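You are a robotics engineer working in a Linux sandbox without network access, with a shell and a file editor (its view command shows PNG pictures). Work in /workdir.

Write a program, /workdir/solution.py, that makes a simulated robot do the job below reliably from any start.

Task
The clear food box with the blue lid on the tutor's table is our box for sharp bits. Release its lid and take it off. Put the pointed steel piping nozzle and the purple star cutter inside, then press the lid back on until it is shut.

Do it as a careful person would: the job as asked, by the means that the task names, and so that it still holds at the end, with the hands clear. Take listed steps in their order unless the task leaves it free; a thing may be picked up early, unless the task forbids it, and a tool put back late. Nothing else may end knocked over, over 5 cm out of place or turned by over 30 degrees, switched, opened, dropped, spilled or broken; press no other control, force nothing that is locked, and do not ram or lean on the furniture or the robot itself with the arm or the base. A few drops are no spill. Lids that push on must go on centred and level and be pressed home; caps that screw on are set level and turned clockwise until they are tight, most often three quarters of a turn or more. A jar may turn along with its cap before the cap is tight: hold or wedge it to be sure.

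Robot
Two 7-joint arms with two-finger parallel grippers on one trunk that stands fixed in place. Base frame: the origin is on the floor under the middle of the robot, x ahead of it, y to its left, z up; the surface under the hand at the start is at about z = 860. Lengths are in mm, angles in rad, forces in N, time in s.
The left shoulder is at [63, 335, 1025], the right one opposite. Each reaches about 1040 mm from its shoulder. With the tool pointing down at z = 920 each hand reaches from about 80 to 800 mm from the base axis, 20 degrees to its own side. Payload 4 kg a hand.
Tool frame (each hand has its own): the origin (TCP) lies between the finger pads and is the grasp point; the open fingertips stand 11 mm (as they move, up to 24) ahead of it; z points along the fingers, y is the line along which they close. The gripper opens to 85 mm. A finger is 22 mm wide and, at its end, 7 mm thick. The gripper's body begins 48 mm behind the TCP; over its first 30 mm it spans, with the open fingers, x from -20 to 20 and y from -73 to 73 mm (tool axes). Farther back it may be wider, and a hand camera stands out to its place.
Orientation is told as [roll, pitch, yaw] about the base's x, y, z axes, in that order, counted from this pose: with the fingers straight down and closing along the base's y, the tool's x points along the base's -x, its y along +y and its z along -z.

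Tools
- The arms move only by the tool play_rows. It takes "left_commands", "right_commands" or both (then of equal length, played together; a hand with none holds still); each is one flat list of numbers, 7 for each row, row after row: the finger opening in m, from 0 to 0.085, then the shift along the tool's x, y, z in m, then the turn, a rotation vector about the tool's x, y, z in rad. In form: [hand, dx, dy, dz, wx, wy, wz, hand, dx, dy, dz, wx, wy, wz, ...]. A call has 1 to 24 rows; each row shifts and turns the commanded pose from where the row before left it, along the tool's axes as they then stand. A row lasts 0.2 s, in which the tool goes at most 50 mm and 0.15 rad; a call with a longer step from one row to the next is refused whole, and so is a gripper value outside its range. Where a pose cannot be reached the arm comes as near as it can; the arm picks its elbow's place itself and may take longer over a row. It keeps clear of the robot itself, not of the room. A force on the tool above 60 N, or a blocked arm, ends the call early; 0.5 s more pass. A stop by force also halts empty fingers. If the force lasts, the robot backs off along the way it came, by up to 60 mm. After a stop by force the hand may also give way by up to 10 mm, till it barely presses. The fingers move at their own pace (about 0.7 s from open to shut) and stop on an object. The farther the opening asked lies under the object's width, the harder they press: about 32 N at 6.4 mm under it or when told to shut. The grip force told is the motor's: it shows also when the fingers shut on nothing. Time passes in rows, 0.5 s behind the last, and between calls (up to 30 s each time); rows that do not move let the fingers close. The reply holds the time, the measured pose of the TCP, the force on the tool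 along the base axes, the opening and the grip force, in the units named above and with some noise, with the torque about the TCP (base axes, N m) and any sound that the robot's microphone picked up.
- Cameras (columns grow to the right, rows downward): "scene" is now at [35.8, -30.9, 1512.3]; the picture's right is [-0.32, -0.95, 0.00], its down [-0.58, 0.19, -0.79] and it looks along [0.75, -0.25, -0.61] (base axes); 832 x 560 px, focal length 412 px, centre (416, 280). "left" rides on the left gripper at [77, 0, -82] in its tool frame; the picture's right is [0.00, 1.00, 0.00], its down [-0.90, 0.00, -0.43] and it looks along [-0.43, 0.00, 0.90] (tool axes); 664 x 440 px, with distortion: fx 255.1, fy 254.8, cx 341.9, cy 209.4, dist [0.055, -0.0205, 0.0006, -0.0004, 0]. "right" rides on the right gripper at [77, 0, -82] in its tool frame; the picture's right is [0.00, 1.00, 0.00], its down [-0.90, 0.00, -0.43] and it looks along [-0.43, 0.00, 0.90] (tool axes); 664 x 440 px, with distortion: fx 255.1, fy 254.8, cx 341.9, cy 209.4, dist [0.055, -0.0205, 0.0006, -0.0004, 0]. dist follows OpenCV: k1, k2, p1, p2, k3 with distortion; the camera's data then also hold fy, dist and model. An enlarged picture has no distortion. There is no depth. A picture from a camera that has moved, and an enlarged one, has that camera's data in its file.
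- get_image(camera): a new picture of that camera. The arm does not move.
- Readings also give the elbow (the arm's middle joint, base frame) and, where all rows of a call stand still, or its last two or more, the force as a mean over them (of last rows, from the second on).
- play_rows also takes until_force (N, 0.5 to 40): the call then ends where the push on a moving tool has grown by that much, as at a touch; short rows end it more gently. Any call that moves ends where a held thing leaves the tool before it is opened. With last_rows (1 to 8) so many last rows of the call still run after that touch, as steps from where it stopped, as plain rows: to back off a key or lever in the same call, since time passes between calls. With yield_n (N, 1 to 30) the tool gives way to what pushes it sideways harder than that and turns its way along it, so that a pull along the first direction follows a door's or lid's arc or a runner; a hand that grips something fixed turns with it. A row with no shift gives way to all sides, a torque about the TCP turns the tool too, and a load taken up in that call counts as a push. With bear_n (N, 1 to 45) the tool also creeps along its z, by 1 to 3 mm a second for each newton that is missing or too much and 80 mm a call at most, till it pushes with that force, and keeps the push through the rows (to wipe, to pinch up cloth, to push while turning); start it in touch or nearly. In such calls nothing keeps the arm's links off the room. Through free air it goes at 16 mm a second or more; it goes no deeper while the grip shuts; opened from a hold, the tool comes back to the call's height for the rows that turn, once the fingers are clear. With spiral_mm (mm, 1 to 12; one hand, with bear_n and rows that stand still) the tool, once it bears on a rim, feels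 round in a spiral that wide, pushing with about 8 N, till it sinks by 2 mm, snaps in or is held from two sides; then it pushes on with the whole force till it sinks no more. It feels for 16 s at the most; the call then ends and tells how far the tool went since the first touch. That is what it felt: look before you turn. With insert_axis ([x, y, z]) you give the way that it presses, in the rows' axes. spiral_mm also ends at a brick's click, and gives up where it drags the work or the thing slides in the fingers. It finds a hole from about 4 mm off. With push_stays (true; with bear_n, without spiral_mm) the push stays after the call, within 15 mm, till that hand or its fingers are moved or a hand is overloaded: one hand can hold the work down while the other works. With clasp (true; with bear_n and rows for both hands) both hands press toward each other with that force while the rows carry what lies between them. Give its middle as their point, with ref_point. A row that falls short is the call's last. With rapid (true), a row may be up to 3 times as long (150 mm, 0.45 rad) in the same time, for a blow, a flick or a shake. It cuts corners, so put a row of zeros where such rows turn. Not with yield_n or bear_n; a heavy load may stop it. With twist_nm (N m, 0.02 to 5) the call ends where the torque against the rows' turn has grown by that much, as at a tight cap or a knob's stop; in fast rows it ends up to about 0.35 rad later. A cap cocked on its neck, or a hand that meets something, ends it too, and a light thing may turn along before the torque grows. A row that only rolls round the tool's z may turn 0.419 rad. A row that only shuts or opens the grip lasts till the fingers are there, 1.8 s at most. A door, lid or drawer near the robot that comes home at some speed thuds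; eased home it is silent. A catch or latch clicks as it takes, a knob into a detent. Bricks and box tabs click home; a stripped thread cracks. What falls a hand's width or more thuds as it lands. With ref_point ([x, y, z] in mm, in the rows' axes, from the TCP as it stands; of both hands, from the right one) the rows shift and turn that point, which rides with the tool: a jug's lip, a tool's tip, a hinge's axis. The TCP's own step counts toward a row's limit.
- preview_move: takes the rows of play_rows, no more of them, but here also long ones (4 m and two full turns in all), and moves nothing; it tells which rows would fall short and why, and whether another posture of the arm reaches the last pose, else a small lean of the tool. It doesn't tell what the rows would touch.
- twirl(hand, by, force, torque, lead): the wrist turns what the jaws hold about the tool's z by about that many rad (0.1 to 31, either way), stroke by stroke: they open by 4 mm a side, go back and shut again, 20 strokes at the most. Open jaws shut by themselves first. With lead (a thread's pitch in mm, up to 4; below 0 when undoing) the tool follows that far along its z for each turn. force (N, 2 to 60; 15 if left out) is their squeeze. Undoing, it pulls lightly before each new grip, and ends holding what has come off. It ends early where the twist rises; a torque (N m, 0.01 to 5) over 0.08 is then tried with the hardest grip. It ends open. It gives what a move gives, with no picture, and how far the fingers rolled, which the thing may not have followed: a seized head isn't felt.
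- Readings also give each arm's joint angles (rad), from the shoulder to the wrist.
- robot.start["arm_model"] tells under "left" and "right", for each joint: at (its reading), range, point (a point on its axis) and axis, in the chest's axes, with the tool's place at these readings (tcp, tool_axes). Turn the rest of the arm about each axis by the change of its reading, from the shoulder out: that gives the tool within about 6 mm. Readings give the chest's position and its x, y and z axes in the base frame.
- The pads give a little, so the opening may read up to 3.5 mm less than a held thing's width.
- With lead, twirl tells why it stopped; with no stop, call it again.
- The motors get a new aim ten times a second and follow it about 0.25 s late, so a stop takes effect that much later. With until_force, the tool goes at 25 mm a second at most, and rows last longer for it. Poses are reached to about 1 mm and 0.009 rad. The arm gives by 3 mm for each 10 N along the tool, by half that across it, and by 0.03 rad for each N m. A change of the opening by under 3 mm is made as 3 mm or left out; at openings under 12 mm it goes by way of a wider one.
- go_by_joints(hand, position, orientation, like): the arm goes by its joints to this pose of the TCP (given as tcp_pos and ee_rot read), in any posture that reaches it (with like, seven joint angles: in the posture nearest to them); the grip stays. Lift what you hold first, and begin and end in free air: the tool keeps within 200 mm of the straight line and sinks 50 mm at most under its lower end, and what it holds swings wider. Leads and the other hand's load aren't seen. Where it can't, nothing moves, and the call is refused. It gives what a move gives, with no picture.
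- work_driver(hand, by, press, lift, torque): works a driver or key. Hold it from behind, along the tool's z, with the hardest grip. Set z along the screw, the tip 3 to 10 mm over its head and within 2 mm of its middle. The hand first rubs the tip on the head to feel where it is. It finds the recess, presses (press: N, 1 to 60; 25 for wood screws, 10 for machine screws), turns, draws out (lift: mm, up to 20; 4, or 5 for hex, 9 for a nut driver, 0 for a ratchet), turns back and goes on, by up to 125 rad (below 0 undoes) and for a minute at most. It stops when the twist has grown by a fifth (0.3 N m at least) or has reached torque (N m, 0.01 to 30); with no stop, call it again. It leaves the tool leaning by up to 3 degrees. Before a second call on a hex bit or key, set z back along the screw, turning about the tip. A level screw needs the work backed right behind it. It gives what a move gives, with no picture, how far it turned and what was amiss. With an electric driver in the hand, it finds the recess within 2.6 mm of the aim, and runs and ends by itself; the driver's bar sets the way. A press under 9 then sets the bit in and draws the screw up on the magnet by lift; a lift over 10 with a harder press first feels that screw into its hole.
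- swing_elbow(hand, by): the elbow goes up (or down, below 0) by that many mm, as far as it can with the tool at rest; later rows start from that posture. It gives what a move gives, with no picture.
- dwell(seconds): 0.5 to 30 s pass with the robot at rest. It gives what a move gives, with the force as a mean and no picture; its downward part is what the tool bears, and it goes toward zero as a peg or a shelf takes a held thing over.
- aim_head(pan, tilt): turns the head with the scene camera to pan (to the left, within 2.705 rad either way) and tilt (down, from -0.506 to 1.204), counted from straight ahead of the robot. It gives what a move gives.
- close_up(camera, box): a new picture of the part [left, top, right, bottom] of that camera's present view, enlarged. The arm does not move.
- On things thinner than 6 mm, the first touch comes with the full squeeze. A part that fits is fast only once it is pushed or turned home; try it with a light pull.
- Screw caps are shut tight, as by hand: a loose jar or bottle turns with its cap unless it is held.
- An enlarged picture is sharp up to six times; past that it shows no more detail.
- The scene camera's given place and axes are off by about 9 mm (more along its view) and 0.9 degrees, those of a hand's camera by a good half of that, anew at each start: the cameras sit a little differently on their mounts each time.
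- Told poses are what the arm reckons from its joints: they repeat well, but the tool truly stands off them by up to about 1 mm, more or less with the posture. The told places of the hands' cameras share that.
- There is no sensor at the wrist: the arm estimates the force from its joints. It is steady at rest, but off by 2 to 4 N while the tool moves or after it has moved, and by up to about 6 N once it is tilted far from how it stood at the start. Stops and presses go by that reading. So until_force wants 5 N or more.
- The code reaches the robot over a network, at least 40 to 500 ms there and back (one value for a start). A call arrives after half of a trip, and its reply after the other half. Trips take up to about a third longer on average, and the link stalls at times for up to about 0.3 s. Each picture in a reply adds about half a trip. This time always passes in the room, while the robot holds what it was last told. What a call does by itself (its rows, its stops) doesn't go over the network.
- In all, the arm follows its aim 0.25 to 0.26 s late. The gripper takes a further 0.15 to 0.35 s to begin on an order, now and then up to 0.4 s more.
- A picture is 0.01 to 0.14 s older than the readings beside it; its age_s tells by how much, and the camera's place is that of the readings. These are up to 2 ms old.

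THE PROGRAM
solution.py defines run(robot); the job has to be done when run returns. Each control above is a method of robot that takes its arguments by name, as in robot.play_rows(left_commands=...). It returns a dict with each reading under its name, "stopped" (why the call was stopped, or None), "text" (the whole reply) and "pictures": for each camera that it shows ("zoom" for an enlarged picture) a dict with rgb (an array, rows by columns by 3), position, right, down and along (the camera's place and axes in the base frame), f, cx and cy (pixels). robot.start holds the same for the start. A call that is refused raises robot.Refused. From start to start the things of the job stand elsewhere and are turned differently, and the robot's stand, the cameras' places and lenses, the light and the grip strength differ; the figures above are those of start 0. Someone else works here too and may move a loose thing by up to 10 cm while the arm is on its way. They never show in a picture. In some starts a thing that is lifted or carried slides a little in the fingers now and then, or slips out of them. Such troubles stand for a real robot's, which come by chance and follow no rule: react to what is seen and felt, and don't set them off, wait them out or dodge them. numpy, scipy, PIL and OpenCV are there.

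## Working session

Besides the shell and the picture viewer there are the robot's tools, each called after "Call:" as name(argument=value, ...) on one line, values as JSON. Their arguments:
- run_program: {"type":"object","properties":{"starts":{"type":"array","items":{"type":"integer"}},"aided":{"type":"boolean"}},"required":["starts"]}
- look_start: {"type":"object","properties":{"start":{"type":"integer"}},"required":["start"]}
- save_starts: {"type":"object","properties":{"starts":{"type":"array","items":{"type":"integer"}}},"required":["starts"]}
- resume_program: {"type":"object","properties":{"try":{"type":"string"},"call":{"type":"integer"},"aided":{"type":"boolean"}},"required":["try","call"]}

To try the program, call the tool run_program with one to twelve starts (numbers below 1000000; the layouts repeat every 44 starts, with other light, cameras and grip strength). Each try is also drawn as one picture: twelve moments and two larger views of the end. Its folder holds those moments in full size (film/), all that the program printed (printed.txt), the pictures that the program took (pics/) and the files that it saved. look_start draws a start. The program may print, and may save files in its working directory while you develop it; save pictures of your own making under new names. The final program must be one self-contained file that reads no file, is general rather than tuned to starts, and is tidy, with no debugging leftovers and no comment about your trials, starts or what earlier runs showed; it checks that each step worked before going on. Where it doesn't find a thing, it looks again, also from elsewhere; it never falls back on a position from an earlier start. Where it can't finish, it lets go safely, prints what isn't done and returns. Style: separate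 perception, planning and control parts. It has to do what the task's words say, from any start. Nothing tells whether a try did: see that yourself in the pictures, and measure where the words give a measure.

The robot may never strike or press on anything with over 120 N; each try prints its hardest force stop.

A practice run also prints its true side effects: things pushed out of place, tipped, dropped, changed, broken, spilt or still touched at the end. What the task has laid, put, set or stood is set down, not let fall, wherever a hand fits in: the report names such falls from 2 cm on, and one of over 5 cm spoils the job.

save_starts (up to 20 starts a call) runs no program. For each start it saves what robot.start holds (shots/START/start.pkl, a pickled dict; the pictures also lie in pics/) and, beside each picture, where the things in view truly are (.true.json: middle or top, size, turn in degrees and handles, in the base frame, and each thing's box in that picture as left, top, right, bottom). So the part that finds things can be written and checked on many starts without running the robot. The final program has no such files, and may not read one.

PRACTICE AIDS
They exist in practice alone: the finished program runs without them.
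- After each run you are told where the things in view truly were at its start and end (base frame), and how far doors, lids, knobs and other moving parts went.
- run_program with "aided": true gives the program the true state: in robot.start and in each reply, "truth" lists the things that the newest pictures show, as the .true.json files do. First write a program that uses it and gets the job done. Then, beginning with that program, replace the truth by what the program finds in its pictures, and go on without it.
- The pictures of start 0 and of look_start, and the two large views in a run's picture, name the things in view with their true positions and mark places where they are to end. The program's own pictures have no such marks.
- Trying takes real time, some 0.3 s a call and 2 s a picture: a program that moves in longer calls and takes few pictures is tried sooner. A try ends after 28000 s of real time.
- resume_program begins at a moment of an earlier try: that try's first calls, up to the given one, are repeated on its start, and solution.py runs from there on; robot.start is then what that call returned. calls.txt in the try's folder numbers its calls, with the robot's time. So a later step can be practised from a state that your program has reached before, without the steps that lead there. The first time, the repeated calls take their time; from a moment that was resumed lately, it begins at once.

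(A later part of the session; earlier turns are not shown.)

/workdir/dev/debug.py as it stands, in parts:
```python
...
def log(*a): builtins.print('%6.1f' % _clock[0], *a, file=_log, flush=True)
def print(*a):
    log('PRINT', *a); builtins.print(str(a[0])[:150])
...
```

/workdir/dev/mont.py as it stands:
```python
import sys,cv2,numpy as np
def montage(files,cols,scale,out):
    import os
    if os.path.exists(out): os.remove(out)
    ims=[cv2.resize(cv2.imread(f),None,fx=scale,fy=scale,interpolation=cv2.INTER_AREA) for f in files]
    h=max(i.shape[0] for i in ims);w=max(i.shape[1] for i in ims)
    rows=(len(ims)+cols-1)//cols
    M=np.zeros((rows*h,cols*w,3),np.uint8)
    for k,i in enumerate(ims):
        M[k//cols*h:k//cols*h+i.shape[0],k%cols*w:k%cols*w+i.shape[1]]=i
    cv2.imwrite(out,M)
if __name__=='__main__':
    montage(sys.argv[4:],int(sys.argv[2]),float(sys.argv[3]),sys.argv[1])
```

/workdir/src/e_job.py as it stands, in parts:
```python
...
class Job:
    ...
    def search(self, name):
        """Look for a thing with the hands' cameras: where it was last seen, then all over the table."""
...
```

```bash
cd /workdir; ./lg 051_start120 170 | cut -c1-175 | grep -v ' = .*scene' | sed -n 30,330p
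```

```text
 105.4    #58 play l 15 {'until_force': 5.0} [506.9, -52.0, 918.8] [0.005, 0.147, 2.356] F [-0.6, 0.9, 0.9] gap 14.8  
 108.0    #59 play l 10 {'until_force': 5.0} [506.6, -51.7, 905.9] [0.0, 0.154, 2.354] F [-1.4, 1.1, 3.6] gap 14.8  
 109.0    #60 play l 1  [506.8, -51.6, 903.6] [0.0, 0.154, 2.354] F [-0.8, 0.6, -0.1] gap 20.4  
 113.2    #61 play l 18  [506.7, -52.1, 990.1] [-0.007, 0.148, 2.354] F [-2.2, 0.5, -0.7] gap 20.4  
 118.0 >> survey #63
 118.0 >> open_box #67
 127.6  -  plan right cost 0.4 (679.4 24.9 860.0 y90.0 t0.0) [-0.1, 1.0, -0.0, 1.12, -1.13, 1.42, 2.11] [-0.12, 1.0, -0.05, 1.12, -1.1, 1.4, 2.09]
 127.6  =  lid right (678.7 25.6 911.0 y90.1 t0.0)  truth ([680.0, 27.0, 919.0], 90.0, 0, 128)
 130.1    #71 play r 4  [679.3, -94.3, 910.3] [-0.007, 1.119, -1.578] F [-0.9, -2.1, -0.4] gap 85.2  
 130.1  =  lid right (678.5 25.1 911.0 y90.1 t0.0)  truth ([680.0, 27.0, 919.0], 90.0, 0, 130)
 131.9    #74 play r 1  [678.6, -94.1, 910.2] [0.018, 1.124, -1.548] F [-1.4, -2.0, -1.0] gap 85.2  
 132.7    #75 play r 1  [678.7, -94.3, 911.4] [-0.001, 1.124, -1.568] F [-2.3, -2.8, -1.8] gap 85.2  
 136.1    #76 play r 14  [678.6, -35.5, 881.5] [-0.002, 1.115, -1.574] F [-2.5, -1.9, -2.0] gap 85.2  
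 137.8    #77 play r 1  [678.6, -35.6, 881.7] [-0.002, 1.117, -1.574] F [-2.4, -1.7, 1.0] gap 76.8  
 139.1    #78 play l 1  [357.8, 579.7, 1220.9] [0.0, 0.142, -2.445] F [-2.0, -0.1, -0.1] gap 40.4  
 145.6  -  plan left cost 0.7 None [0.9, 0.48, -0.0, 2.0, 1.65, 0.71, -0.73] [0.9, 0.48, -0.01, 2.0, 1.66, 0.72, -0.74]
 145.6  =  lid left (679.7 29.4 911.0 y89.4 t0.0)  truth ([679.0, 28.0, 919.0], 90.0, 0, 146)
 148.0    #83 play l 3  [585.6, 30.9, 955.5] [-0.972, -0.006, 1.566] F [-3.8, 0.2, -2.3] gap 40.4  
 148.8    #84 play l 1  [585.0, 29.8, 955.4] [-0.972, 0.004, 1.555] F [-3.4, 0.6, -2.6] gap 40.4  
 151.4    #85 play l 10  [622.2, 30.3, 929.6] [-0.963, 0.004, 1.564] F [-3.2, 0.9, -2.1] gap 40.4  
 152.8    #86 play l 1  [621.9, 30.3, 929.7] [-0.963, 0.004, 1.564] F [-3.7, 1.8, -1.8] gap 20.4  
 153.8    #87 play l 2  [621.7, 30.4, 930.8] [-0.958, 0.0, 1.564] F [-3.8, 1.8, -6.5] gap 20.4  
 154.8    #88 play l 2  [622.5, 30.5, 934.8] [-0.963, 0.003, 1.564] F [-2.7, 1.2, -4.0] gap 20.4  ['heard: pop']
 156.0    #89 play r 1  [678.9, -35.4, 880.4] [-0.004, 1.115, -1.578] F [-2.0, -2.7, -1.7] gap 85.2  
 157.8    #90 play l 6  [618.5, 29.8, 931.4] [-1.243, -0.003, 1.562] F [-3.0, 2.2, -2.4] gap 20.4  
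 158.9    #91 play l 2  [609.0, 30.1, 930.0] [-1.241, -0.004, 1.562] F [-2.0, 1.7, -2.1] gap 20.4  
 160.6    #92 play r 1  [679.1, -35.7, 880.9] [-0.004, 1.115, -1.576] F [-2.0, -2.9, -1.7] gap 76.8  
 162.4    #93 play l 6 {'until_force': 10.0} [608.9, 30.7, 959.1] [-1.241, 0.005, 1.562] F [-3.7, 1.5, -4.1] gap 20.4  
 163.6    #94 play r 1  [679.2, -35.7, 880.9] [-0.004, 1.115, -1.576] F [-2.0, -2.6, -1.8] gap 85.2  
 167.1    #95 play r 14  [678.5, -94.6, 910.6] [0.0, 1.122, -1.571] F [-2.3, -2.3, -1.2] gap 85.2  
 168.5    #96 play r 4  [678.2, -112.0, 954.3] [0.0, 1.121, -1.572] F [-2.4, -1.3, -1.2] gap 85.2  
 175.3 >> lay_lid_down left #97
 175.3  =  in hand [ 0.6 -0.4  0.6 -0.1  0.6  0. ] (669.3 29.5 956.9 y-90.4 t15.4) ([667.0, 28.0, 965.0], 90.0, 16, 175)
 177.0    #99 play l 1  [608.7, 30.2, 952.6] [-1.241, 0.005, 1.562] F [-3.2, 1.5, -1.4] gap 20.4  
 180.7    #100 play l 15  [695.4, -160.3, 962.0] [-0.978, 0.007, 1.572] F [-4.3, 1.5, -2.8] gap 20.4  
 183.9    #101 play l 13 {'until_force': 8.0} [695.9, -161.1, 900.2] [-0.969, 0.009, 1.571] F [-2.5, 1.3, -1.7] gap 20.4  
 186.3    #102 play l 9 {'until_force': 5.0} [695.6, -160.9, 888.3] [-0.979, 0.005, 1.571] F [-2.7, 1.9, 1.2] gap 20.4  
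 187.3    #103 play l 2  [697.9, -160.8, 891.0] [-0.972, 0.014, 1.571] F [-2.1, 1.0, 0.0] gap 28.8  
 189.3    #104 play l 7  [678.1, -161.7, 891.6] [-0.972, 0.012, 1.569] F [-2.2, 0.1, -0.4] gap 28.8  
 190.9    #105 play l 5  [616.2, -160.2, 933.8] [-0.972, 0.014, 1.569] F [-2.8, 0.8, -3.1] gap 29.2  
 196.8 >> survey #107
 196.8 >> put_in nozzle #113
 209.3    #114 play l 1  [357.8, 579.4, 1220.8] [0.002, 0.143, -2.443] F [-0.5, 0.0, -1.1] gap 37.9  
 214.1  -  plan left cost 2.5 (679.2 -20.6 864.0 y-70.5 t0.0) [0.58, 0.53, -0.0, 1.32, -0.2, 1.13, -0.01] [0.58, 0.53, 0.01, 1.31, -0.2, 1.14, -0.01]
 214.1  =  nozzle left (509.7 -53.1 860.0 y0.0 t0.0)  truth ([510.0, -55.0, 881.0], -140.0, 0, 214)
 216.8    #119 play l 8  [507.6, -35.1, 953.9] [-0.002, 0.256, 1.74] F [-1.9, 0.7, 1.1] gap 37.9  
 216.8       icing [509.3 -53.3 883. ] 0.2
 216.8  =  nozzle left (509.5 -53.7 860.0 y0.0 t0.0)  truth ([510.0, -55.0, 881.0], -140.0, 0, 217)
 218.1    #122 play l 1  [506.4, -35.0, 954.1] [-0.002, 0.25, 1.751] F [-0.2, 1.0, -0.5] gap 37.9  
 220.8    #123 play l 11 {'until_force': 8.0} [508.0, -48.2, 904.6] [-0.001, 0.248, 1.742] F [-0.5, 0.8, 1.2] gap 37.9  
 222.4    #124 play l 1  [508.2, -48.2, 905.4] [-0.002, 0.25, 1.742] F [-1.2, 0.9, 1.5] gap 13.9  
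 224.2    #125 play l 6  [508.3, -47.2, 989.3] [0.005, 0.248, 1.744] F [-0.7, 0.9, -0.6] gap 13.9  
 227.2    #126 play l 12  [677.6, -15.0, 988.9] [0.002, 0.251, 1.913] F [-2.5, -0.6, -0.1] gap 13.9  
 227.2  =  box left (680.4 28.4 860.0 y88.8 t0.0)  truth ([681.0, 29.0, 890.0], 88.0, 0, 227)
 227.2 >> set_down nozzle #128
 230.3    #129 play l 1  [677.5, -16.1, 990.5] [0.0, 0.251, 1.904] F [-2.0, 1.7, -0.6] gap 13.9  
 231.1    #130 play l 1  [677.6, -15.9, 989.4] [0.0, 0.251, 1.895] F [-2.6, 1.3, 0.1] gap 13.9  
 234.5    #131 play l 14 {'until_force': 5.0} [677.4, -15.3, 920.8] [-0.002, 0.25, 1.9] F [-1.1, -0.4, 1.0] gap 13.9  
 237.1    #132 play l 9 {'until_force': 5.0} [678.1, -15.3, 909.4] [-0.004, 0.253, 1.901] F [-0.8, 0.2, 3.9] gap 13.9  
 238.2    #133 play l 1  [677.8, -15.4, 908.2] [-0.002, 0.251, 1.901] F [-1.3, 1.5, 1.0] gap 19.9  
 242.5    #134 play l 18  [677.3, -17.0, 994.2] [-0.004, 0.253, 1.901] F [-1.0, -0.1, -0.5] gap 19.9  
 242.5  =  box left (680.4 28.9 860.0 y88.8 t0.0)  truth ([681.0, 29.0, 890.0], 88.0, 0, 242)
 242.5  =  nozzle left (680.3 -21.9 864.0 y0.0 t0.0)  truth ([680.0, -23.0, 885.0], -142.0, 0, 242)
 249.4 >> survey #139
 249.4 >> put_in star #144
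 256.8    #145 play r 1  [358.0, -579.2, 1220.8] [0.0, 0.143, 2.44] F [0.7, -1.2, -0.8] gap 70.3  
 259.8  -  plan right cost 4.1 (680.6 35.9 864.0 y-1.2 t0.0) [-0.02, 0.51, 0.0, 1.4, -0.09, 1.0, 0.37] [-0.03, 0.51, -0.01, 1.4, -0.09, 1.0, 0.36]
 259.8  =  star right (655.8 -309.6 860.0 y17.7 t0.0)  truth ([658.0, -310.0, 870.0], -54.0, 0, 260)
 261.7    #149 play r 4  [648.1, -312.1, 937.9] [-0.002, 0.25, -2.838] F [0.4, -1.4, -0.4] gap 70.3  
 261.7  =  star right (655.9 -309.7 860.0 y17.6 t0.0)  truth ([658.0, -310.0, 870.0], -54.0, 0, 262)
 263.0    #152 play r 1  [648.6, -312.4, 937.9] [0.0, 0.25, -2.838] F [0.3, -1.5, -0.6] gap 70.3  
 265.6    #153 play r 10 {'until_force': 8.0} [660.2, -308.7, 890.1] [0.0, 0.252, -2.829] F [0.5, -0.4, -0.2] gap 70.3  
 267.4    #154 play r 1  [660.1, -308.8, 890.1] [0.0, 0.252, -2.829] F [0.3, -0.3, -0.1] gap 52.4  
 269.1    #155 play r 6  [660.8, -308.4, 973.9] [0.0, 0.252, -2.829] F [0.7, -0.2, -2.1] gap 52.4  
 274.6    #156 play r 24  [686.2, 36.1, 972.2] [0.0, 0.246, 3.117] F [2.0, -0.5, -1.0] gap 51.6  
 274.6  =  box right (680.4 26.2 860.0 y88.3 t0.0)  truth ([681.0, 29.0, 890.0], 88.0, 0, 275)
 274.6 >> set_down star #158
 277.5    #159 play r 1  [684.9, 33.4, 974.6] [-0.001, 0.256, 3.108] F [1.7, -0.2, -0.3] gap 51.6  
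 278.3    #160 play r 1  [685.3, 33.0, 973.2] [0.009, 0.246, 3.11] F [1.7, -1.2, -0.8] gap 51.6  
 281.7    #161 play r 14 {'until_force': 5.0} [685.2, 33.0, 904.8] [0.0, 0.253, 3.117] F [0.3, -0.1, 0.5] gap 51.6  
 284.1    #162 play r 9 {'until_force': 5.0} [684.4, 32.9, 894.2] [0.0, 0.253, 3.117] F [1.6, -0.3, 1.7] gap 51.6  
 285.3    #163 play r 1  [684.5, 32.9, 891.8] [0.0, 0.244, 3.118] F [0.5, -0.9, -0.2] gap 57.6  
 289.5    #164 play r 18  [684.6, 32.8, 977.5] [0.0, 0.253, 3.108] F [2.5, -0.5, -1.0] gap 57.6  
 289.5  =  box right (680.1 26.4 860.0 y88.6 t0.0)  truth ([681.0, 29.0, 890.0], 88.0, 0, 290)
 289.5  =  star right (680.1 32.3 864.0 y-9.3 t0.0)  truth ([681.0, 32.0, 874.0], -81.0, 0, 290)
 297.2 >> survey #169
 297.2 >> put_lid_on #173
 302.6    #174 play l 1  [358.4, 579.6, 1221.4] [0.002, 0.141, -2.442] F [-0.8, 0.4, -0.6] gap 85.2  
 307.7  -  plan left cost 0.2 None [0.59, 0.61, -0.0, 1.21, 0.27, 0.99, -0.7] [0.59, 0.61, 0.0, 1.21, 0.27, 0.98, -0.7]
 307.7  =  box left (680.0 29.7 860.0 y88.3 t0.0)  truth ([681.0, 29.0, 890.0], 88.0, 0, 308)
 307.7 >> take_lid #178
 311.5    #179 play l 1  [639.4, 26.7, 1012.1] [0.005, 0.422, -3.138] F [-1.9, 1.3, -1.5] gap 29.2  
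 316.0  -  plan left cost 2.4 (680.0 29.7 913.0 y-91.7 t0.0) [1.03, 0.88, 0.0, 1.31, 1.28, 0.84, -0.34] [1.04, 0.88, 0.02, 1.32, 1.27, 0.83, -0.34]
 316.0  =  lid left (753.5 -161.5 870.0 y-90.1 t0.0)  truth ([754.0, -163.0, 878.0], 90.0, 0, 316)
 318.7    #184 play l 6  [681.8, -161.1, 894.3] [-0.969, 0.0, 1.576] F [-3.5, 1.1, -2.4] gap 29.2  
 319.5    #185 play l 1  [680.9, -161.0, 894.9] [-0.968, 0.0, 1.567] F [-2.7, 1.4, -2.8] gap 29.2  
 320.7    #186 play l 3  [681.0, -162.0, 891.6] [-0.977, 0.0, 1.567] F [-3.3, 1.8, 1.3] gap 28.8  
 324.1    #187 play l 14  [699.5, -162.8, 890.6] [-0.967, 0.002, 1.574] F [-6.7, -0.1, 2.1] gap 28.8  
 325.7    #188 play l 1  [700.1, -161.5, 887.6] [-0.967, 0.002, 1.574] F [-4.4, 0.6, -1.7] gap 20.4  
 326.9    #189 play l 3  [700.1, -161.5, 901.0] [-0.967, 0.004, 1.574] F [-3.3, 0.8, -2.4] gap 20.4  
 326.9  =  in hand [-0.2 -0.2 -7.9 -8.7  0.9  0. ] (758.1 -161.2 874.0 y-89.9 t9.0) ([759.0, -163.0, 882.0], 90.0, 10, 327)
 326.9 >> lay_lid_down left #190
 326.9  =  in hand [-0.2 -0.3 -7.5 -8.3  0.6  0. ] (758.0 -161.2 874.5 y-89.9 t8.5) ([759.0, -162.0, 882.0], 90.0, 9, 327)
 329.4    #192 play l 5  [700.0, -161.9, 974.3] [-0.967, 0.004, 1.576] F [-2.9, 0.7, -3.8] gap 17.6  
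 330.5    #193 play l 2  [692.6, -162.8, 962.4] [-1.117, 0.01, 1.566] F [-4.0, 1.3, -2.8] gap 17.6  
 333.7    #194 play l 13 {'until_force': 8.0} [692.0, -162.1, 904.3] [-1.133, 0.005, 1.565] F [-5.0, 1.1, 3.4] gap 17.6  
 336.4    #195 play l 12 {'until_force': 5.0} [691.6, -160.9, 886.7] [-1.099, 0.017, 1.58] F [-3.0, 1.4, -1.3] gap 0.0 STOP stopped in row 11 (left hand): the held thing 
 336.4 PRINT Trouble: the left hand lost what it held.
 336.4 >> let_go #195
 339.9    #196 play l 14  [633.7, -161.9, 916.1] [-1.102, 0.017, 1.578] F [-3.0, 1.5, -2.4] gap 14.8  
 340.9    #197 play l 2  [633.9, -161.0, 946.4] [-1.1, 0.017, 1.58] F [-3.6, 1.8, -5.0] gap 14.8  
 347.7 >> survey #199
 347.7 >> put_lid_on #203
 352.6    #204 play r 1  [358.4, -579.1, 1221.4] [0.002, 0.141, 2.442] F [0.8, -1.8, 0.0] gap 85.2  
 357.7  -  plan right cost 0.2 None [0.67, 0.69, 0.0, 1.05, 0.29, 1.08, -0.77] [0.67, 0.69, -0.0, 1.06, 0.3, 1.08, -0.77]
 357.7  =  box right (679.6 26.7 860.0 y88.6 t0.0)  truth ([681.0, 29.0, 890.0], 88.0, 0, 358)
 357.7 >> take_lid #208
 361.4    #209 play r 1  [639.0, 29.4, 1012.2] [-0.002, 0.422, 3.138] F [0.9, -0.1, -0.6] gap 29.5  
 368.7  -  plan right cost 2.7 (679.6 26.7 913.0 y-91.4 t0.0) [0.1, 0.59, -0.5, 2.14, 2.26, 0.77, -0.91] [0.1, 0.59, -0.51, 2.13, 2.25, 0.78, -0.9]
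 368.7  =  lid right (769.7 -161.6 870.0 y-88.7 t0.0)  truth ([771.0, -160.0, 878.0], 91.0, 0, 369)
 371.4    #214 play r 6  [697.7, -163.5, 894.9] [0.97, 0.0, -1.545] F [1.9, 1.7, -0.2] gap 29.5  
 372.2    #215 play r 1  [697.2, -163.4, 894.4] [0.97, 0.0, -1.545] F [1.9, 1.8, -0.2] gap 29.5  
 373.4    #216 play r 3  [697.4, -163.0, 891.3] [0.972, 0.0, -1.553] F [1.9, 0.9, 3.5] gap 29.2  
 376.8    #217 play r 14  [716.2, -162.4, 891.5] [0.967, 0.0, -1.545] F [-1.0, 2.0, 3.4] gap 29.2  
 378.0    #218 play r 1  [717.2, -162.2, 890.0] [0.973, 0.0, -1.545] F [1.5, 2.1, 0.2] gap 20.4  
 379.2    #219 play r 3  [717.0, -162.3, 902.2] [0.973, 0.0, -1.545] F [2.4, -0.2, -1.5] gap 20.4  
 379.2  =  in hand [ 0.5 -1.1  0.1  0.  -0.6 -0. ] (774.2 -161.4 883.6 y-88.5 t0.6) ([774.0, -159.0, 892.0], 92.0, 0, 379)
 381.5    #221 play r 5  [716.9, -162.8, 963.8] [0.973, 0.0, -1.545] F [1.2, 1.2, -1.1] gap 0.0 STOP stopped in row 5 (right hand): the held thing left the tool; the comm
 381.5 PRINT Trouble: the right hand lost what it held.
 381.5 >> let_go #221
 384.9    #222 play r 14  [663.3, -163.8, 999.3] [0.973, 0.0, -1.545] F [1.4, 0.5, -0.4] gap 14.8  
 386.1    #223 play r 3  [663.9, -163.7, 1030.2] [0.973, 0.0, -1.545] F [2.1, 1.1, -1.1] gap 14.8  
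 393.0 >> survey #225
 393.0 >> put_lid_on #229
 398.2    #230 play r 1  [358.1, -579.3, 1221.3] [0.002, 0.143, 2.44] F [2.1, -0.3, -0.2] gap 84.8  
 403.6  -  plan right cost 0.2 None [0.66, 0.69, -0.0, 1.06, 0.29, 1.07, -0.76] [0.66, 0.69, -0.01, 1.05, 0.3, 1.09, -0.77]
 403.6  =  box right (679.9 26.4 860.0 y88.6 t0.0)  truth ([681.0, 29.0, 890.0], 88.0, 0, 404)
 403.6 >> take_lid #234
 407.4    #235 play r 1  [639.4, 26.6, 1012.6] [0.005, 0.417, -3.14] F [1.9, -0.2, -0.4] gap 29.5  
 413.2  -  plan right cost 3.1 (679.9 26.4 913.0 y-91.4 t0.0) [-0.33, 0.63, -0.5, 2.04, 0.37, -0.38, -1.47] [-0.34, 0.63, -0.52, 2.04, 0.32, -0.37, -1.41]
 413.2  =  lid right (794.4 -139.0 870.0 y-63.0 t0.0)  truth ([795.0, -138.0, 878.0], 117.0, 0, 413)
 415.9    #240 play r 6  [730.3, -171.4, 894.1] [-0.974, -0.002, 2.038] F [1.3, -0.2, -0.7] gap 29.5  
 416.7    #241 play r 1  [729.7, -171.7, 895.0] [-0.974, -0.002, 2.047] F [1.8, -0.2, -0.6] gap 29.5  
 418.1    #242 play r 4  [729.9, -172.4, 891.2] [-0.97, 0.006, 2.038] F [0.4, 0.5, 2.0] gap 29.2  
 421.6    #243 play r 14  [748.0, -162.9, 891.2] [-0.97, -0.002, 2.047] F [0.2, -1.8, 4.1] gap 29.2  
 422.7    #244 play r 1  [747.8, -163.2, 889.9] [-0.97, -0.002, 2.047] F [0.1, -1.1, -0.9] gap 20.4  
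 424.1    #245 play r 3  [747.6, -163.1, 902.5] [-0.97, 0.0, 2.047] F [1.8, -1.0, -1.4] gap 20.4  
 424.1  =  in hand [-0.3 -1.5  1.2  0.4  0.2  0. ] (797.9 -136.8 884.8 y-62.7 t0.4) ([798.0, -136.0, 893.0], 117.0, 0, 424)
 425.8    #247 play r 4  [748.1, -163.8, 962.5] [-0.97, 0.0, 2.047] F [1.1, 0.1, -1.3] gap 20.4  
 429.8    #248 play r 16  [610.5, 28.1, 958.8] [-1.225, 0.005, 1.548] F [1.7, 0.8, -0.6] gap 20.4  
 429.8  =  in hand [ 1.3 -1.2 -3.6 -5.8 -0.1 -0. ] (669.7 25.8 952.2 y-91.3 t9.2) ([669.0, 28.0, 960.0], 88.0, 9, 430)
 429.8 >> lay_lid_down right #249
 429.8  =  in hand [ 1.  -2.4 -2.1 -5.3  0.   0. ] (669.9 25.7 952.6 y-91.3 t9.3) ([669.0, 28.0, 960.0], 88.0, 9, 430)
 431.5    #251 play r 1  [610.9, 27.9, 954.8] [-1.232, 0.003, 1.548] F [2.1, 0.8, 0.9] gap 20.4  
 434.7    #252 play r 13  [604.8, -157.1, 959.6] [-1.061, 0.002, 0.871] F [2.5, 2.4, -0.3] gap 20.4  
 437.9    #253 play r 13 {'until_force': 8.0} [605.1, -158.0, 897.7] [-1.061, 0.003, 0.871] F [2.5, 1.9, 0.3] gap 20.4  
 440.8    #254 play r 9 {'until_force': 5.0} [605.4, -158.7, 886.8] [-1.068, -0.003, 0.879] F [3.2, 1.8, 1.9] gap 20.4 STOP stopped in row 9 (right hand): the force on th
 441.8    #255 play r 2 {'until_force': 5.0} [605.3, -157.8, 886.7] [-1.065, 0.0, 0.871] F [4.3, 1.5, 3.8] gap 20.4  
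 443.2    #256 play r 2  [606.5, -158.8, 889.0] [-1.066, 0.0, 0.869] F [3.2, 1.9, 3.2] gap 28.8  
 445.2    #257 play r 7  [590.3, -145.3, 889.4] [-1.063, -0.002, 0.871] F [5.2, 1.8, 2.4] gap 28.8  
 447.1    #258 play r 6  [540.0, -102.8, 926.2] [-1.061, -0.002, 0.871] F [3.6, 2.1, 0.5] gap 28.8  
 447.1 PRINT Trouble: the lid has not gone onto the box.
 447.1 >> let_go #258
 450.5    #259 play r 14  [497.8, -67.0, 957.4] [-1.061, 0.0, 0.871] F [2.6, 1.9, -0.3] gap 28.8  
 451.5    #260 play r 2  [497.2, -66.6, 988.0] [-1.059, -0.002, 0.871] F [2.5, 2.6, -0.7] gap 28.8  
 462.6 >> survey #263
 462.6 >> put_lid_on #267
 467.7    #268 play r 1  [357.8, -578.9, 1221.0] [-0.002, 0.141, 2.442] F [1.0, -1.1, -1.4] gap 85.2  
 472.9  -  plan right cost 0.2 None [0.66, 0.69, -0.0, 1.06, 0.29, 1.07, -0.76] [0.66, 0.69, -0.02, 1.05, 0.3, 1.09, -0.77]
 472.9  =  box right (679.9 26.4 860.0 y88.6 t0.0)  truth ([681.0, 29.0, 890.0], 88.0, 0, 473)
 472.9 >> take_lid #272
 476.6    #273 play r 1  [638.9, 26.5, 1012.4] [0.003, 0.417, -3.14] F [1.8, 0.9, -1.8] gap 28.8  
 480.5  -  plan right cost 2.3 (679.9 26.4 913.0 y-91.4 t0.0) [0.94, 0.72, -0.0, 1.7, 1.1, 1.18, -0.77] [0.94, 0.72, 0.01, 1.7, 1.1, 1.18, -0.77]
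 480.5  =  lid right (648.5 -195.1 870.0 y-130.3 t0.0)  truth ([650.0, -194.0, 878.0], 50.0, 0, 480)
 483.3    #278 play r 6  [593.4, -147.9, 893.8] [0.972, 0.002, -2.278] F [3.7, 2.0, 0.9] gap 28.8  
 484.1    #279 play r 1  [593.4, -148.4, 894.7] [0.965, -0.005, -2.269] F [3.3, 1.6, 0.4] gap 28.8  
 485.3    #280 play r 3  [593.4, -148.4, 891.3] [0.972, 0.003, -2.278] F [3.1, 2.1, 1.3] gap 28.8  
 488.7    #281 play r 14  [607.9, -160.5, 890.8] [0.972, 0.0, -2.271] F [2.7, 3.3, 3.5] gap 28.3  
 489.9    #282 play r 1  [608.5, -161.0, 889.3] [0.97, 0.002, -2.274] F [3.0, 1.3, 0.1] gap 20.4  
 491.1    #283 play r 3  [608.2, -160.7, 901.4] [0.969, 0.003, -2.273] F [2.1, 1.2, -0.1] gap 20.4  
 491.1  =  in hand [-1.   0.9  0.6  1.4 -0.5 -0. ] (654.0 -198.1 883.1 y-130.2 t1.4) ([654.0, -196.0, 891.0], 50.0, 0, 491)
 493.0    #285 play r 5  [607.8, -160.9, 963.8] [0.969, 0.004, -2.274] F [3.7, 0.7, 0.1] gap 20.4  
 496.4    #286 play r 13  [607.6, 27.7, 957.3] [1.218, 0.0, -1.585] F [2.8, -0.3, -1.0] gap 20.4  
 496.4  =  in hand [ 0.4 -2.5 -2.5 -4.7 -0.2 -0. ] (667.7 27.4 951.0 y-91.0 t10.9) ([666.0, 29.0, 959.0], 90.0, 11, 496)
 497.6    #288 play r 1  [607.8, 27.7, 956.7] [1.218, 0.0, -1.587] F [2.7, 0.6, -1.4] gap 20.4  
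 498.4    #289 play r 1  [610.3, 27.1, 957.6] [1.297, 0.01, -1.593] F [2.3, 2.1, -1.9] gap 20.4  
 498.4  =  in hand [-0.4  0.  -0.1  0.1  0.  -0. ] (670.8 26.7 955.9 y-91.5 t15.6) ([668.0, 28.0, 964.0], 89.0, 15, 498)
 498.4 >> hook_lid #290
 499.7    #291 play r 2  [609.8, 27.0, 947.9] [1.297, 0.01, -1.593] F [0.6, 1.8, -0.1] gap 20.4  
 500.5    #292 play r 1  [608.9, 27.2, 948.0] [1.297, 0.021, -1.594] F [2.2, 1.3, -0.5] gap 20.4  
 503.7    #293 play r 13 {'until_force': 5.0} [610.4, 27.2, 928.7] [1.297, 0.012, -1.594] F [1.7, 1.0, 0.5] gap 20.4  
 503.7 >> seat_lid right #293
 507.7    #294 play r 17  [630.3, 26.8, 934.8] [1.025, 0.001, -1.592] F [2.0, 1.0, 2.4] gap 20.4  
 508.9    #295 play r 3 {'until_force': 5.0} [630.8, 26.4, 930.0] [1.005, 0.021, -1.594] F [1.1, -0.2, 0.1] gap 20.4  
 510.1    #296 play r 1  [630.8, 26.5, 929.9] [1.005, 0.021, -1.592] F [0.7, 0.0, -0.3] gap 29.2  
 512.1    #297 play r 7  [611.6, 26.9, 930.5] [1.005, 0.021, -1.592] F [2.6, 1.7, -0.7] gap 29.2  
 513.9    #298 play r 6  [547.9, 27.9, 971.6] [1.005, 0.021, -1.592] F [1.7, 1.7, 0.3] gap 29.2  
 520.0 >> survey #300
 520.0 >> press_lid #302
 523.6    #303 play l 1  [358.1, 579.8, 1221.0] [0.002, 0.141, -2.44] F [-2.0, 0.8, -0.4] gap 84.8  
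 528.1  -  plan left cost 0.5 None [0.47, 0.72, 0.0, 0.85, 0.04, 1.28, -0.12] [0.47, 0.72, -0.01, 0.85, 0.04, 1.28, -0.13]
 528.1  =  lid left (688.1 28.1 911.7 y-92.5 t0.9)  truth ([688.0, 27.0, 921.0], 88.0, 0, 528)
 531.0    #308 play l 1  [671.9, 31.3, 1047.7] [0.002, 0.3, 2.794] F [-1.5, 0.0, 0.6] gap 0.0  
 532.8    #309 play l 6  [683.1, 30.9, 967.5] [0.008, 0.279, 2.796] F [-2.6, 0.9, -0.2] gap 0.0  
 536.5    #310 play l 24 {'until_force': 5.0} [682.8, 30.1, 950.9] [0.007, 0.279, 2.796] F [-2.3, 0.7, 1.5] gap 0.0 STOP stopped in row 15 (left hand): the force on the t
 538.1    #311 play l 13 {'until_force': 5.0} [682.9, 29.9, 950.9] [0.007, 0.279, 2.794] F [-1.8, 0.5, 1.5] gap 0.0 STOP stopped in row 5 (left hand): the force on the to
 542.3    #312 play l 24 {'until_force': 34.0} [683.3, 29.9, 949.9] [0.011, 0.288, 2.787] F [-2.5, 0.3, 2.0] gap 0.0 STOP stopped in row 18 (left hand): the force on the 
 543.7    #313 play l 4  [682.5, 31.8, 966.4] [0.017, 0.271, 2.798] F [-1.4, 0.0, -2.3] gap 0.0  
 545.5    #314 play l 6  [672.9, 34.4, 1048.6] [0.005, 0.277, 2.794] F [-1.5, -0.4, -0.8] gap 0.0  
 550.2 >> survey #316
 550.2 PRINT Done: both sharp bits are in the shut box.
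 550.2 END cpu 77 calls 318
```

```bash
cd /workdir; ls runs/051_start123/pics/*.png | sed -n 24,40p; sed -n 50,62p runs/051_start123/calls.txt | cut -c1-200
```

```text
runs/051_start123/pics/052_zoom.png
runs/051_start123/pics/053_zoom.png
runs/051_start123/pics/054_zoom.png
runs/051_start123/pics/057_right.png
runs/051_start123/pics/058_zoom.png
runs/051_start123/pics/060_right.png
runs/051_start123/pics/061_zoom.png
runs/051_start123/pics/072_left.png
runs/051_start123/pics/073_zoom.png
runs/051_start123/pics/076_left.png
runs/051_start123/pics/077_zoom.png
runs/051_start123/pics/107_scene.png
runs/051_start123/pics/108_zoom.png
runs/051_start123/pics/109_zoom.png
runs/051_start123/pics/110_zoom.png
runs/051_start123/pics/115_left.png
runs/051_start123/pics/116_zoom.png
50 94.5 s close_up
51 95.7 s play_rows
52 96.7 s play_rows
53 100.0 s play_rows
54 101.8 s play_rows
55 103.4 s play_rows
56 107.2 s go_by_joints
57 110.4 s go_by_joints
58 110.6 s get_image
59 111.5 s close_up
60 112.7 s play_rows
61 115.0 s go_by_joints
62 115.2 s get_image
```

View /workdir/runs/051_start123/film/03_132s.png

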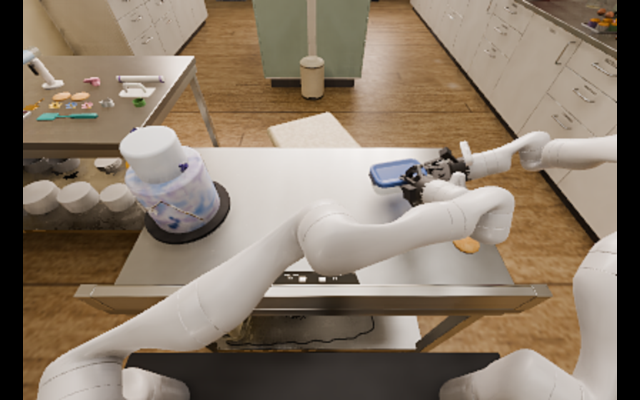

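```bash
cd /workdir; ./py dev/mont.py /tmp/m.png 2 1 runs/051_start123/pics/060_right.png runs/051_start123/pics/072_left.png runs/051_start123/pics/073_zoom.png runs/051_start123/pics/077_zoom.png; grep -n '#5[2-5] ' runs/051_start123/log.txt
```

```text
52:  96.7    #52 play r 1  [619.2, -384.0, 915.4] [0.007, 1.054, -1.714] F [0.8, -1.6, -0.2] M [-0.19, 0.11, 0.17] gap 85.2  
53: 100.0    #53 play r 13  [629.4, -328.2, 882.8] [-0.005, 1.054, -1.728] F [0.8, -1.6, 0.1] M [-0.01, 0.07, 0.22] gap 85.2  
54: 101.8    #54 play r 1  [629.3, -328.7, 883.1] [-0.005, 1.054, -1.73] F [0.7, -1.7, 0.1] M [0.0, 0.07, 0.21] gap 76.8  
55: 103.4    #55 play l 1  [358.1, 579.7, 1221.6] [0.0, 0.141, -2.442] F [0.5, -0.6, 0.9] M [0.01, 0.08, -0.09] gap 40.4  ['heard: pop']
```

View /tmp/m.png

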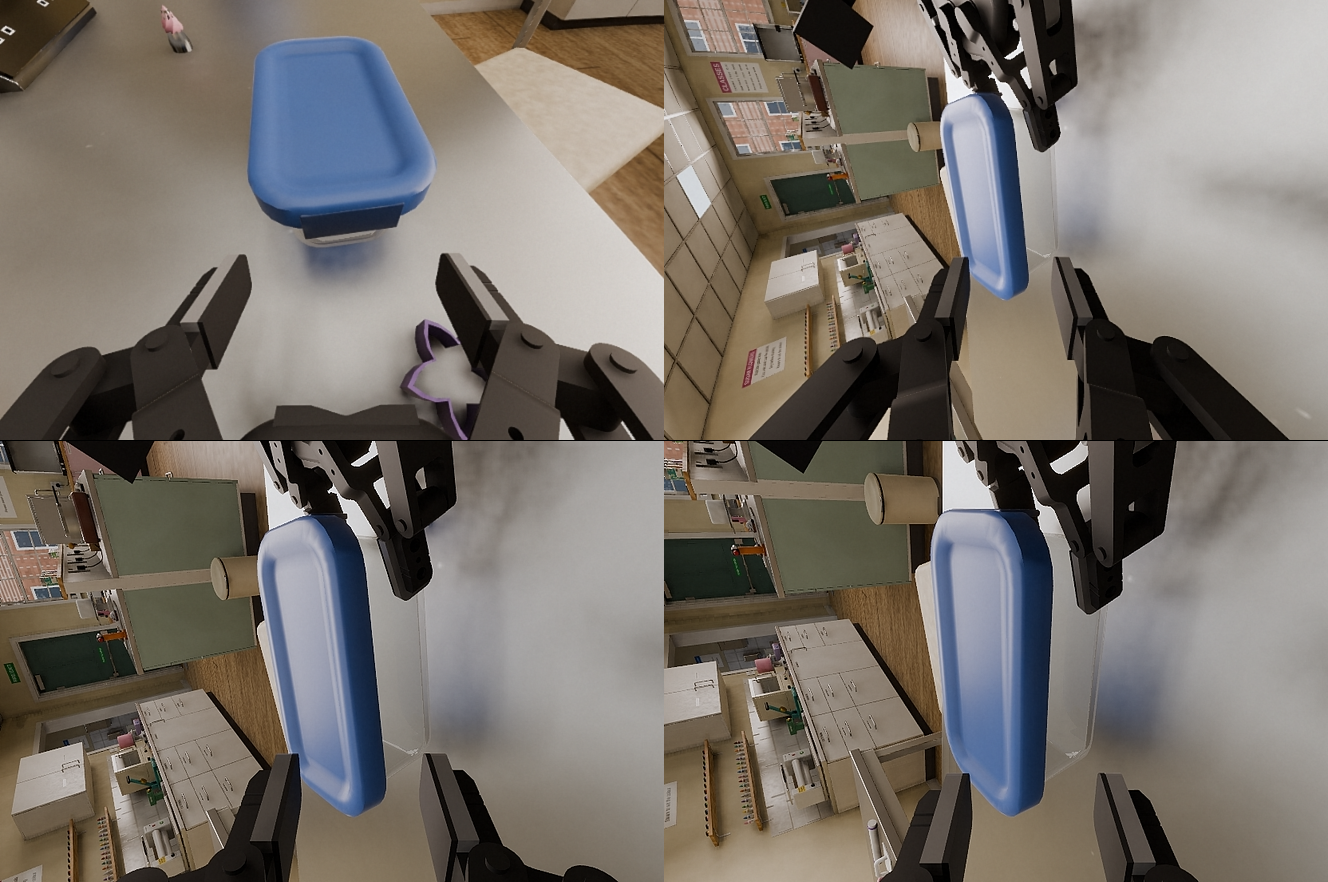

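```bash
cd /workdir; cat > /tmp/ask.py <<'E'
import glob,re
rows=[]
for f in sorted(glob.glob('runs/0[2-5]*/log.txt')):
    L=open(f).read().split('\n')
    for i,l in enumerate(L):
        if '>> open_box' in l:
            seg=[]
            for m in L[i+1:]:
                if '>>' in m: break
                seg.append(m)
            plans=[m for m in seg if '-  plan' in m and '(' in m]
            if not plans: continue
            hand=plans[-1].split()[3]
            y=float(re.search(r' y(-?[\d.]+)',plans[-1]).group(1))
            k=seg.index(plans[-1])
            own=[m for m in seg[k:] if '=  lid '+hand in m]
            oth=[m for m in seg[k:] if '=  lid ' in m and '=  lid '+hand not in m and 'False' not in m]
            if not own or not oth: continue
            g=lambda m: float(re.search(r' y(-?[\d.]+)',m).group(1))
            w=lambda a:(a+90)%180-90
            try: y0,y1=g(own[-1]),g(oth[0])
            except Exception: continue
            gaps=[float(re.search(r'gap ([\d.]+)',m).group(1)) for m in seg if re.search(r'play '+hand[0]+' 1 ',m)]
            gaps=[x for x in gaps if x<84]
            rows.append((round(w(y-y0),1),round(w(y1-y0),1),gaps,f.split('/')[1]))
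for r in sorted(rows,key=lambda r:-abs(r[0]))[:45]: print(r)
print(len(rows))
E
python /tmp/ask.py
```

```text
(-11.5, 4.3, [72.8], '021_start0')
(-11.5, -0.5, [78.5, 76.0], '039_start88')
(-10.7, 5.4, [74.1], '037_start43')
(-10.6, 5.6, [74.1, 71.5], '038_start43')
(-8.7, 12.8, [76.8], '051_start123')
(-8.1, 0.4, [78.0, 78.0], '037_start35')
(8.0, 0.0, [77.6, 72.8], '039_start98')
(5.8, -0.1, [77.5], '031_start10')
(-5.7, 2.1, [76.8, 69.6], '051_start123')
(-5.6, 0.2, [78.1, 77.6], '042_start105')
(-5.0, 0.6, [78.5, 77.5], '034_start16')
(-5.0, 0.4, [78.1, 77.4], '041_start104')
(-5.0, 0.2, [78.1, 77.4], '045_start104')
(-3.4, 0.5, [77.7], '032_start17')
(-3.2, 0.9, [77.2], '051_start123')
(-3.2, 0.7, [77.2], '051_start123')
(-2.5, -0.1, [77.2], '032_start18')
(-2.2, 1.1, [77.2], '051_start123')
(-2.1, 0.2, [77.2, 77.2], '042_start107')
(-2.1, 0.1, [77.2, 77.2], '046_start107')
(-2.1, 0.9, [77.6, 77.2], '051_start124')
(1.9, 0.2, [77.1, 77.1], '039_start90')
(1.5, 0.3, [77.3, 77.3], '041_start99')
(-1.1, -0.5, [77.7, 77.2], '050_start116')
(1.0, -0.3, [77.6], '032_start13')
(0.8, 0.3, [77.2, 77.2], '039_start92')
(0.7, 0.4, [76.7, 76.7], '037_start34')
(0.7, 0.1, [77.2, 77.2], '038_start34')
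(-0.7, -0.1, [76.8, 76.8], '050_start118')
(-0.6, 1.0, [77.2, 76.8], '037_start30')
(0.6, 0.2, [76.8, 76.8], '037_start39')
(0.6, -0.5, [77.2, 77.2], '039_start93')
(0.6, 0.3, [77.3, 76.6], '042_start114')
(0.6, -0.2, [76.7, 76.7], '046_start108')
(-0.5, -0.1, [77.2], '029_start3')
(-0.5, 0.0, [77.2], '030_start3')
(-0.5, -1.0, [77.3], '030_start7')
(-0.5, -1.0, [77.3], '030_start7')
(-0.5, -1.3, [77.3], '030_start7')
(-0.5, -1.3, [77.3], '030_start7')
(-0.5, -1.2, [77.3], '030_start7')
(0.5, 0.2, [77.2, 77.2], '034_start21')
(0.5, 1.3, [77.1, 76.8], '035_start28')
(0.5, 0.1, [77.1, 77.1], '035_start31')
(0.5, 0.2, [76.8, 77.2], '039_start96')
129
```

```bash
cd /workdir; cat dev/jobsim.py; cat dev/state.py; ls dev; ls shots | wc -l; nproc
```

```text
"""jobsim.py first count: the job's logic and planning on random layouts, with ideal motion and sight"""
from off import *
import multiprocessing as mp, io, contextlib, traceback
class FakeBody(Body):
    def __init__(s,st):
        s.openings=dict.fromkeys(HANDS,85.0); s.gaps=dict(s.openings); s.sounds=[]; s.arms={h:Arm(st,h) for h in HANDS}
        s.q={h:np.array(st[h+'_joint angles']) for h in HANDS}; s.width=21
    def call(s,*a,**k): pass
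    def tool(s,h): return s.arms[h].forward(s.q[h][None])[0][0]
    def posture(s,h): return s.q[h].copy()
    def gap(s,h): return s.gaps[h]
    def move(s,h,goal,pace=0,exactly=False):
        q=s.q[h][None]
        for g in stations(s.tool(h)[None],goal[None],6)[0][1:]: q,ok=s.arms[h].track(q,g[None],5)
        s.q[h]=q[0]
        if s.gaps[h]==21: s.sounds.append('pop')
        if not ok[0] or (q[0]<s.arms[h].range[:,0]).any() or (q[0]>s.arms[h].range[:,1]).any(): raise Trouble('fell short')
    def feel(s,h,goal,pace=0,force=0): s.move(h,goal); return s.gaps[h]==0
    def jaws(s,h,o,step=None): s.gaps[h]=o or (21 if s.openings[h]==40 else 0); s.openings[h]=o
    def grip(s,h,w,l): s.openings[h]=0; s.gaps[h]=w
    def swing(s,h,tool,q): s.q[h]=q.copy()
    def drag(s,h,way): s.move(h,shift(*way)@s.tool(h))
    def press(s,h,f): s.sounds.append('snap')
class FakeEyes:
    def look(s,c): return c
def free(S,name,T,gap=25):
    R=dict(box=None,lid=None,nozzle=12,star=27,cookie=35,cake=122)
    def pts(n,T): return apply(T,rounded_outline(85,49,29,0) if R[n] is None else rounded_outline(*[R[n]]*3,0))
    def dist(n,T,p): return rounded_distance(apply(inverse(T),p),*((85,49,29) if R[n] is None else [R[n]]*3))
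    p=pts(name,T); l=apply(inverse(S.table),p)
    if l[:,0].min()<-195 or l[:,0].max()>296 or np.abs(l[:,1]).max()>502: return False
    for n in R:
        o=getattr(S,n)
        if n==name or o is None or {n,name}=={'box','lid'} and S.lid[2,3]>900: continue
        if min(dist(n,o,p).min(),dist(name,T,pts(n,o)).min())<gap: return False
    return True
def random_scene(r):
    T=true_scene(int(r.integers(44)))
    if r.random()<0.3: return T
    for n,lo,hi in (('nozzle',(-140,-290),(265,235)),('star',(-170,-476),(270,-60))):
        while True:
            P=upright(*(T.table[:2,3]+r.uniform(lo,hi)),860,r.uniform(0,6.3))
            if free(T,n,P,20) and P[0,3]<850 and np.hypot(P[0,3],P[1,3])<890: break
        setattr(T,n,P)
    return T
class Sim(Job):
    def __init__(s,seed):
        s.r=r=np.random.default_rng(seed); st=pickle.load(open('/workdir/shots/%d/start.pkl'%(seed%44),'rb'))
        class R: start=st
        Job.__init__(s,R); s.body=FakeBody(st); s.eyes=FakeEyes(); s.planner.posture_of=s.body.posture
        vars(s.scene).update(vars(random_scene(r))); s.first=replace(s.scene); s.notes=[]
        s.mover=r.choice(['nozzle','star','box','box','lid','shut','shut'])
    def shove(s,name):
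        S=s.scene; T=getattr(S,name)
        for _ in range(200):
            a=s.r.uniform(0,6.3); d=s.r.uniform(50,100); D=shift(d*np.cos(a),d*np.sin(a))
            inside=[n for n in s.boxed if name=='box']
            if free(replace(S,**dict.fromkeys(inside)),name,D@T) and np.hypot(*(D@T)[:2,3])<870: break
        else: return
        for n in [name]+inside+['lid']*bool(name=='box' and S.lid[2,3]>900): setattr(S,n,D@getattr(S,n))
        s.notes.append('[%s moved %s]'%(name,D[:2,3].round())); s.mover=None
    def measure_cameras(s,outlook):
        for h in HANDS:
            p=s.planner.views(s.scene,s.scene.lid[:3,3]+10*UP,[(150,-1.1),(150,1.1),(75,1.1),(75,-1.1)],[h],outlook)
            for t in s.begin(p).poses[:4]: s.body.move(h,t)
        s.to_measure=[]; s.stow()
    def survey(s,names=()): pass
    def locate(s,name,view):
        if s.mover=='shut' and name=='lid' and s.lid_shut and s.body.gaps[other_hand(view)]!=77: s.shove('box')
        elif s.mover==name and not s.lid_shut and (name!='lid' or lid_is_parked(s.scene)) and name not in s.boxed and (name!='box' or s.r.random()<0.4): s.shove(name)
        return True
    def lid_in_hand(s,h,g): return g
    def seat_lid(s,hand,seat,held):
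        for T in hooking(seat)[2:]@held: s.body.move(hand,T)
        s.scene.box=levelled(seat@shift(y=8),0); s.body.jaws(hand,LID_JAWS); s.leave_lid(hand,seat@shift(y=8))
for _n in 'set_aside park_lid slide'.split():
    if hasattr(Job,_n):
        def _g(s,*a,_n=_n,**k): s.notes.append(_n+str([x for x in a if isinstance(x,str)] or '')); return getattr(Job,_n)(s,*a,**k)
        setattr(Sim,_n,_g)
ATTEMPTS=12
def one(seed):
    t=time.time(); j=Sim(seed); out=io.StringIO()
    with contextlib.redirect_stdout(out):
        try: j.work()
        except Exception: print(traceback.format_exc().replace("\n"," ")[-400:])
    S=j.first; rel=lambda T:(T[:2,3]).round().astype(int).tolist()
    return seed,not j.undone(),'table %s box %s nozzle %s star %s'%tuple(map(rel,(S.table,S.box,S.nozzle,S.star))),list(dict.fromkeys(j.notes)),list(dict.fromkeys(out.getvalue().split('\n')))[:-1],j.undone(),round(time.time()-t)
if __name__=='__main__':
    seeds=range(int(sys.argv[1]),int(sys.argv[1])+int(sys.argv[2])) if sys.argv[1]!='-' else list(map(int,sys.argv[2:]))
    with mp.Pool(2) as P:
        for r in P.imap(one,seeds): print(*r,flush=True)
"""state.py run time: code that rebuilds the job's knowledge at that time, for resume_program"""
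import pickle,sys,numpy as np
M=pickle.load(open('/workdir/runs/%s/meta.pkl'%sys.argv[1],'rb')); t=float(sys.argv[2])
m={x['camera']:x['mount'].tolist() for x in M}
S=[x for x in M if x['t']<=t+.1][-1]['scene']
print('''
def restored(robot, boxed=(), lid_shut=False, holding=None):
    job=Job(robot); job.to_measure=[]; job.lid_shut=lid_shut; job.boxed=set(boxed)
    job.eyes.mounts.update({k:np.array(v) for k,v in %r.items()})
    for k,v in %r.items(): setattr(job.scene,k,np.array(v))
    job.scene.tipped=%r
    for h in HANDS: job.body.openings[h]=0 if h==holding else round(job.body.gap(h))
    return job
'''%(m,{k:v.tolist() for k,v in S.items() if isinstance(v,np.ndarray)},S['tipped']))
base.py
chaos.py
debug.py
e1.py
e2.py
inhand.py
jobsim.py
lay.py
list.py
meas.py
mont.py
off.py
pics_of.py
plansim.py
reg.py
regshow.py
seats.py
shoves.py
state.py
sub.py
48
2
```

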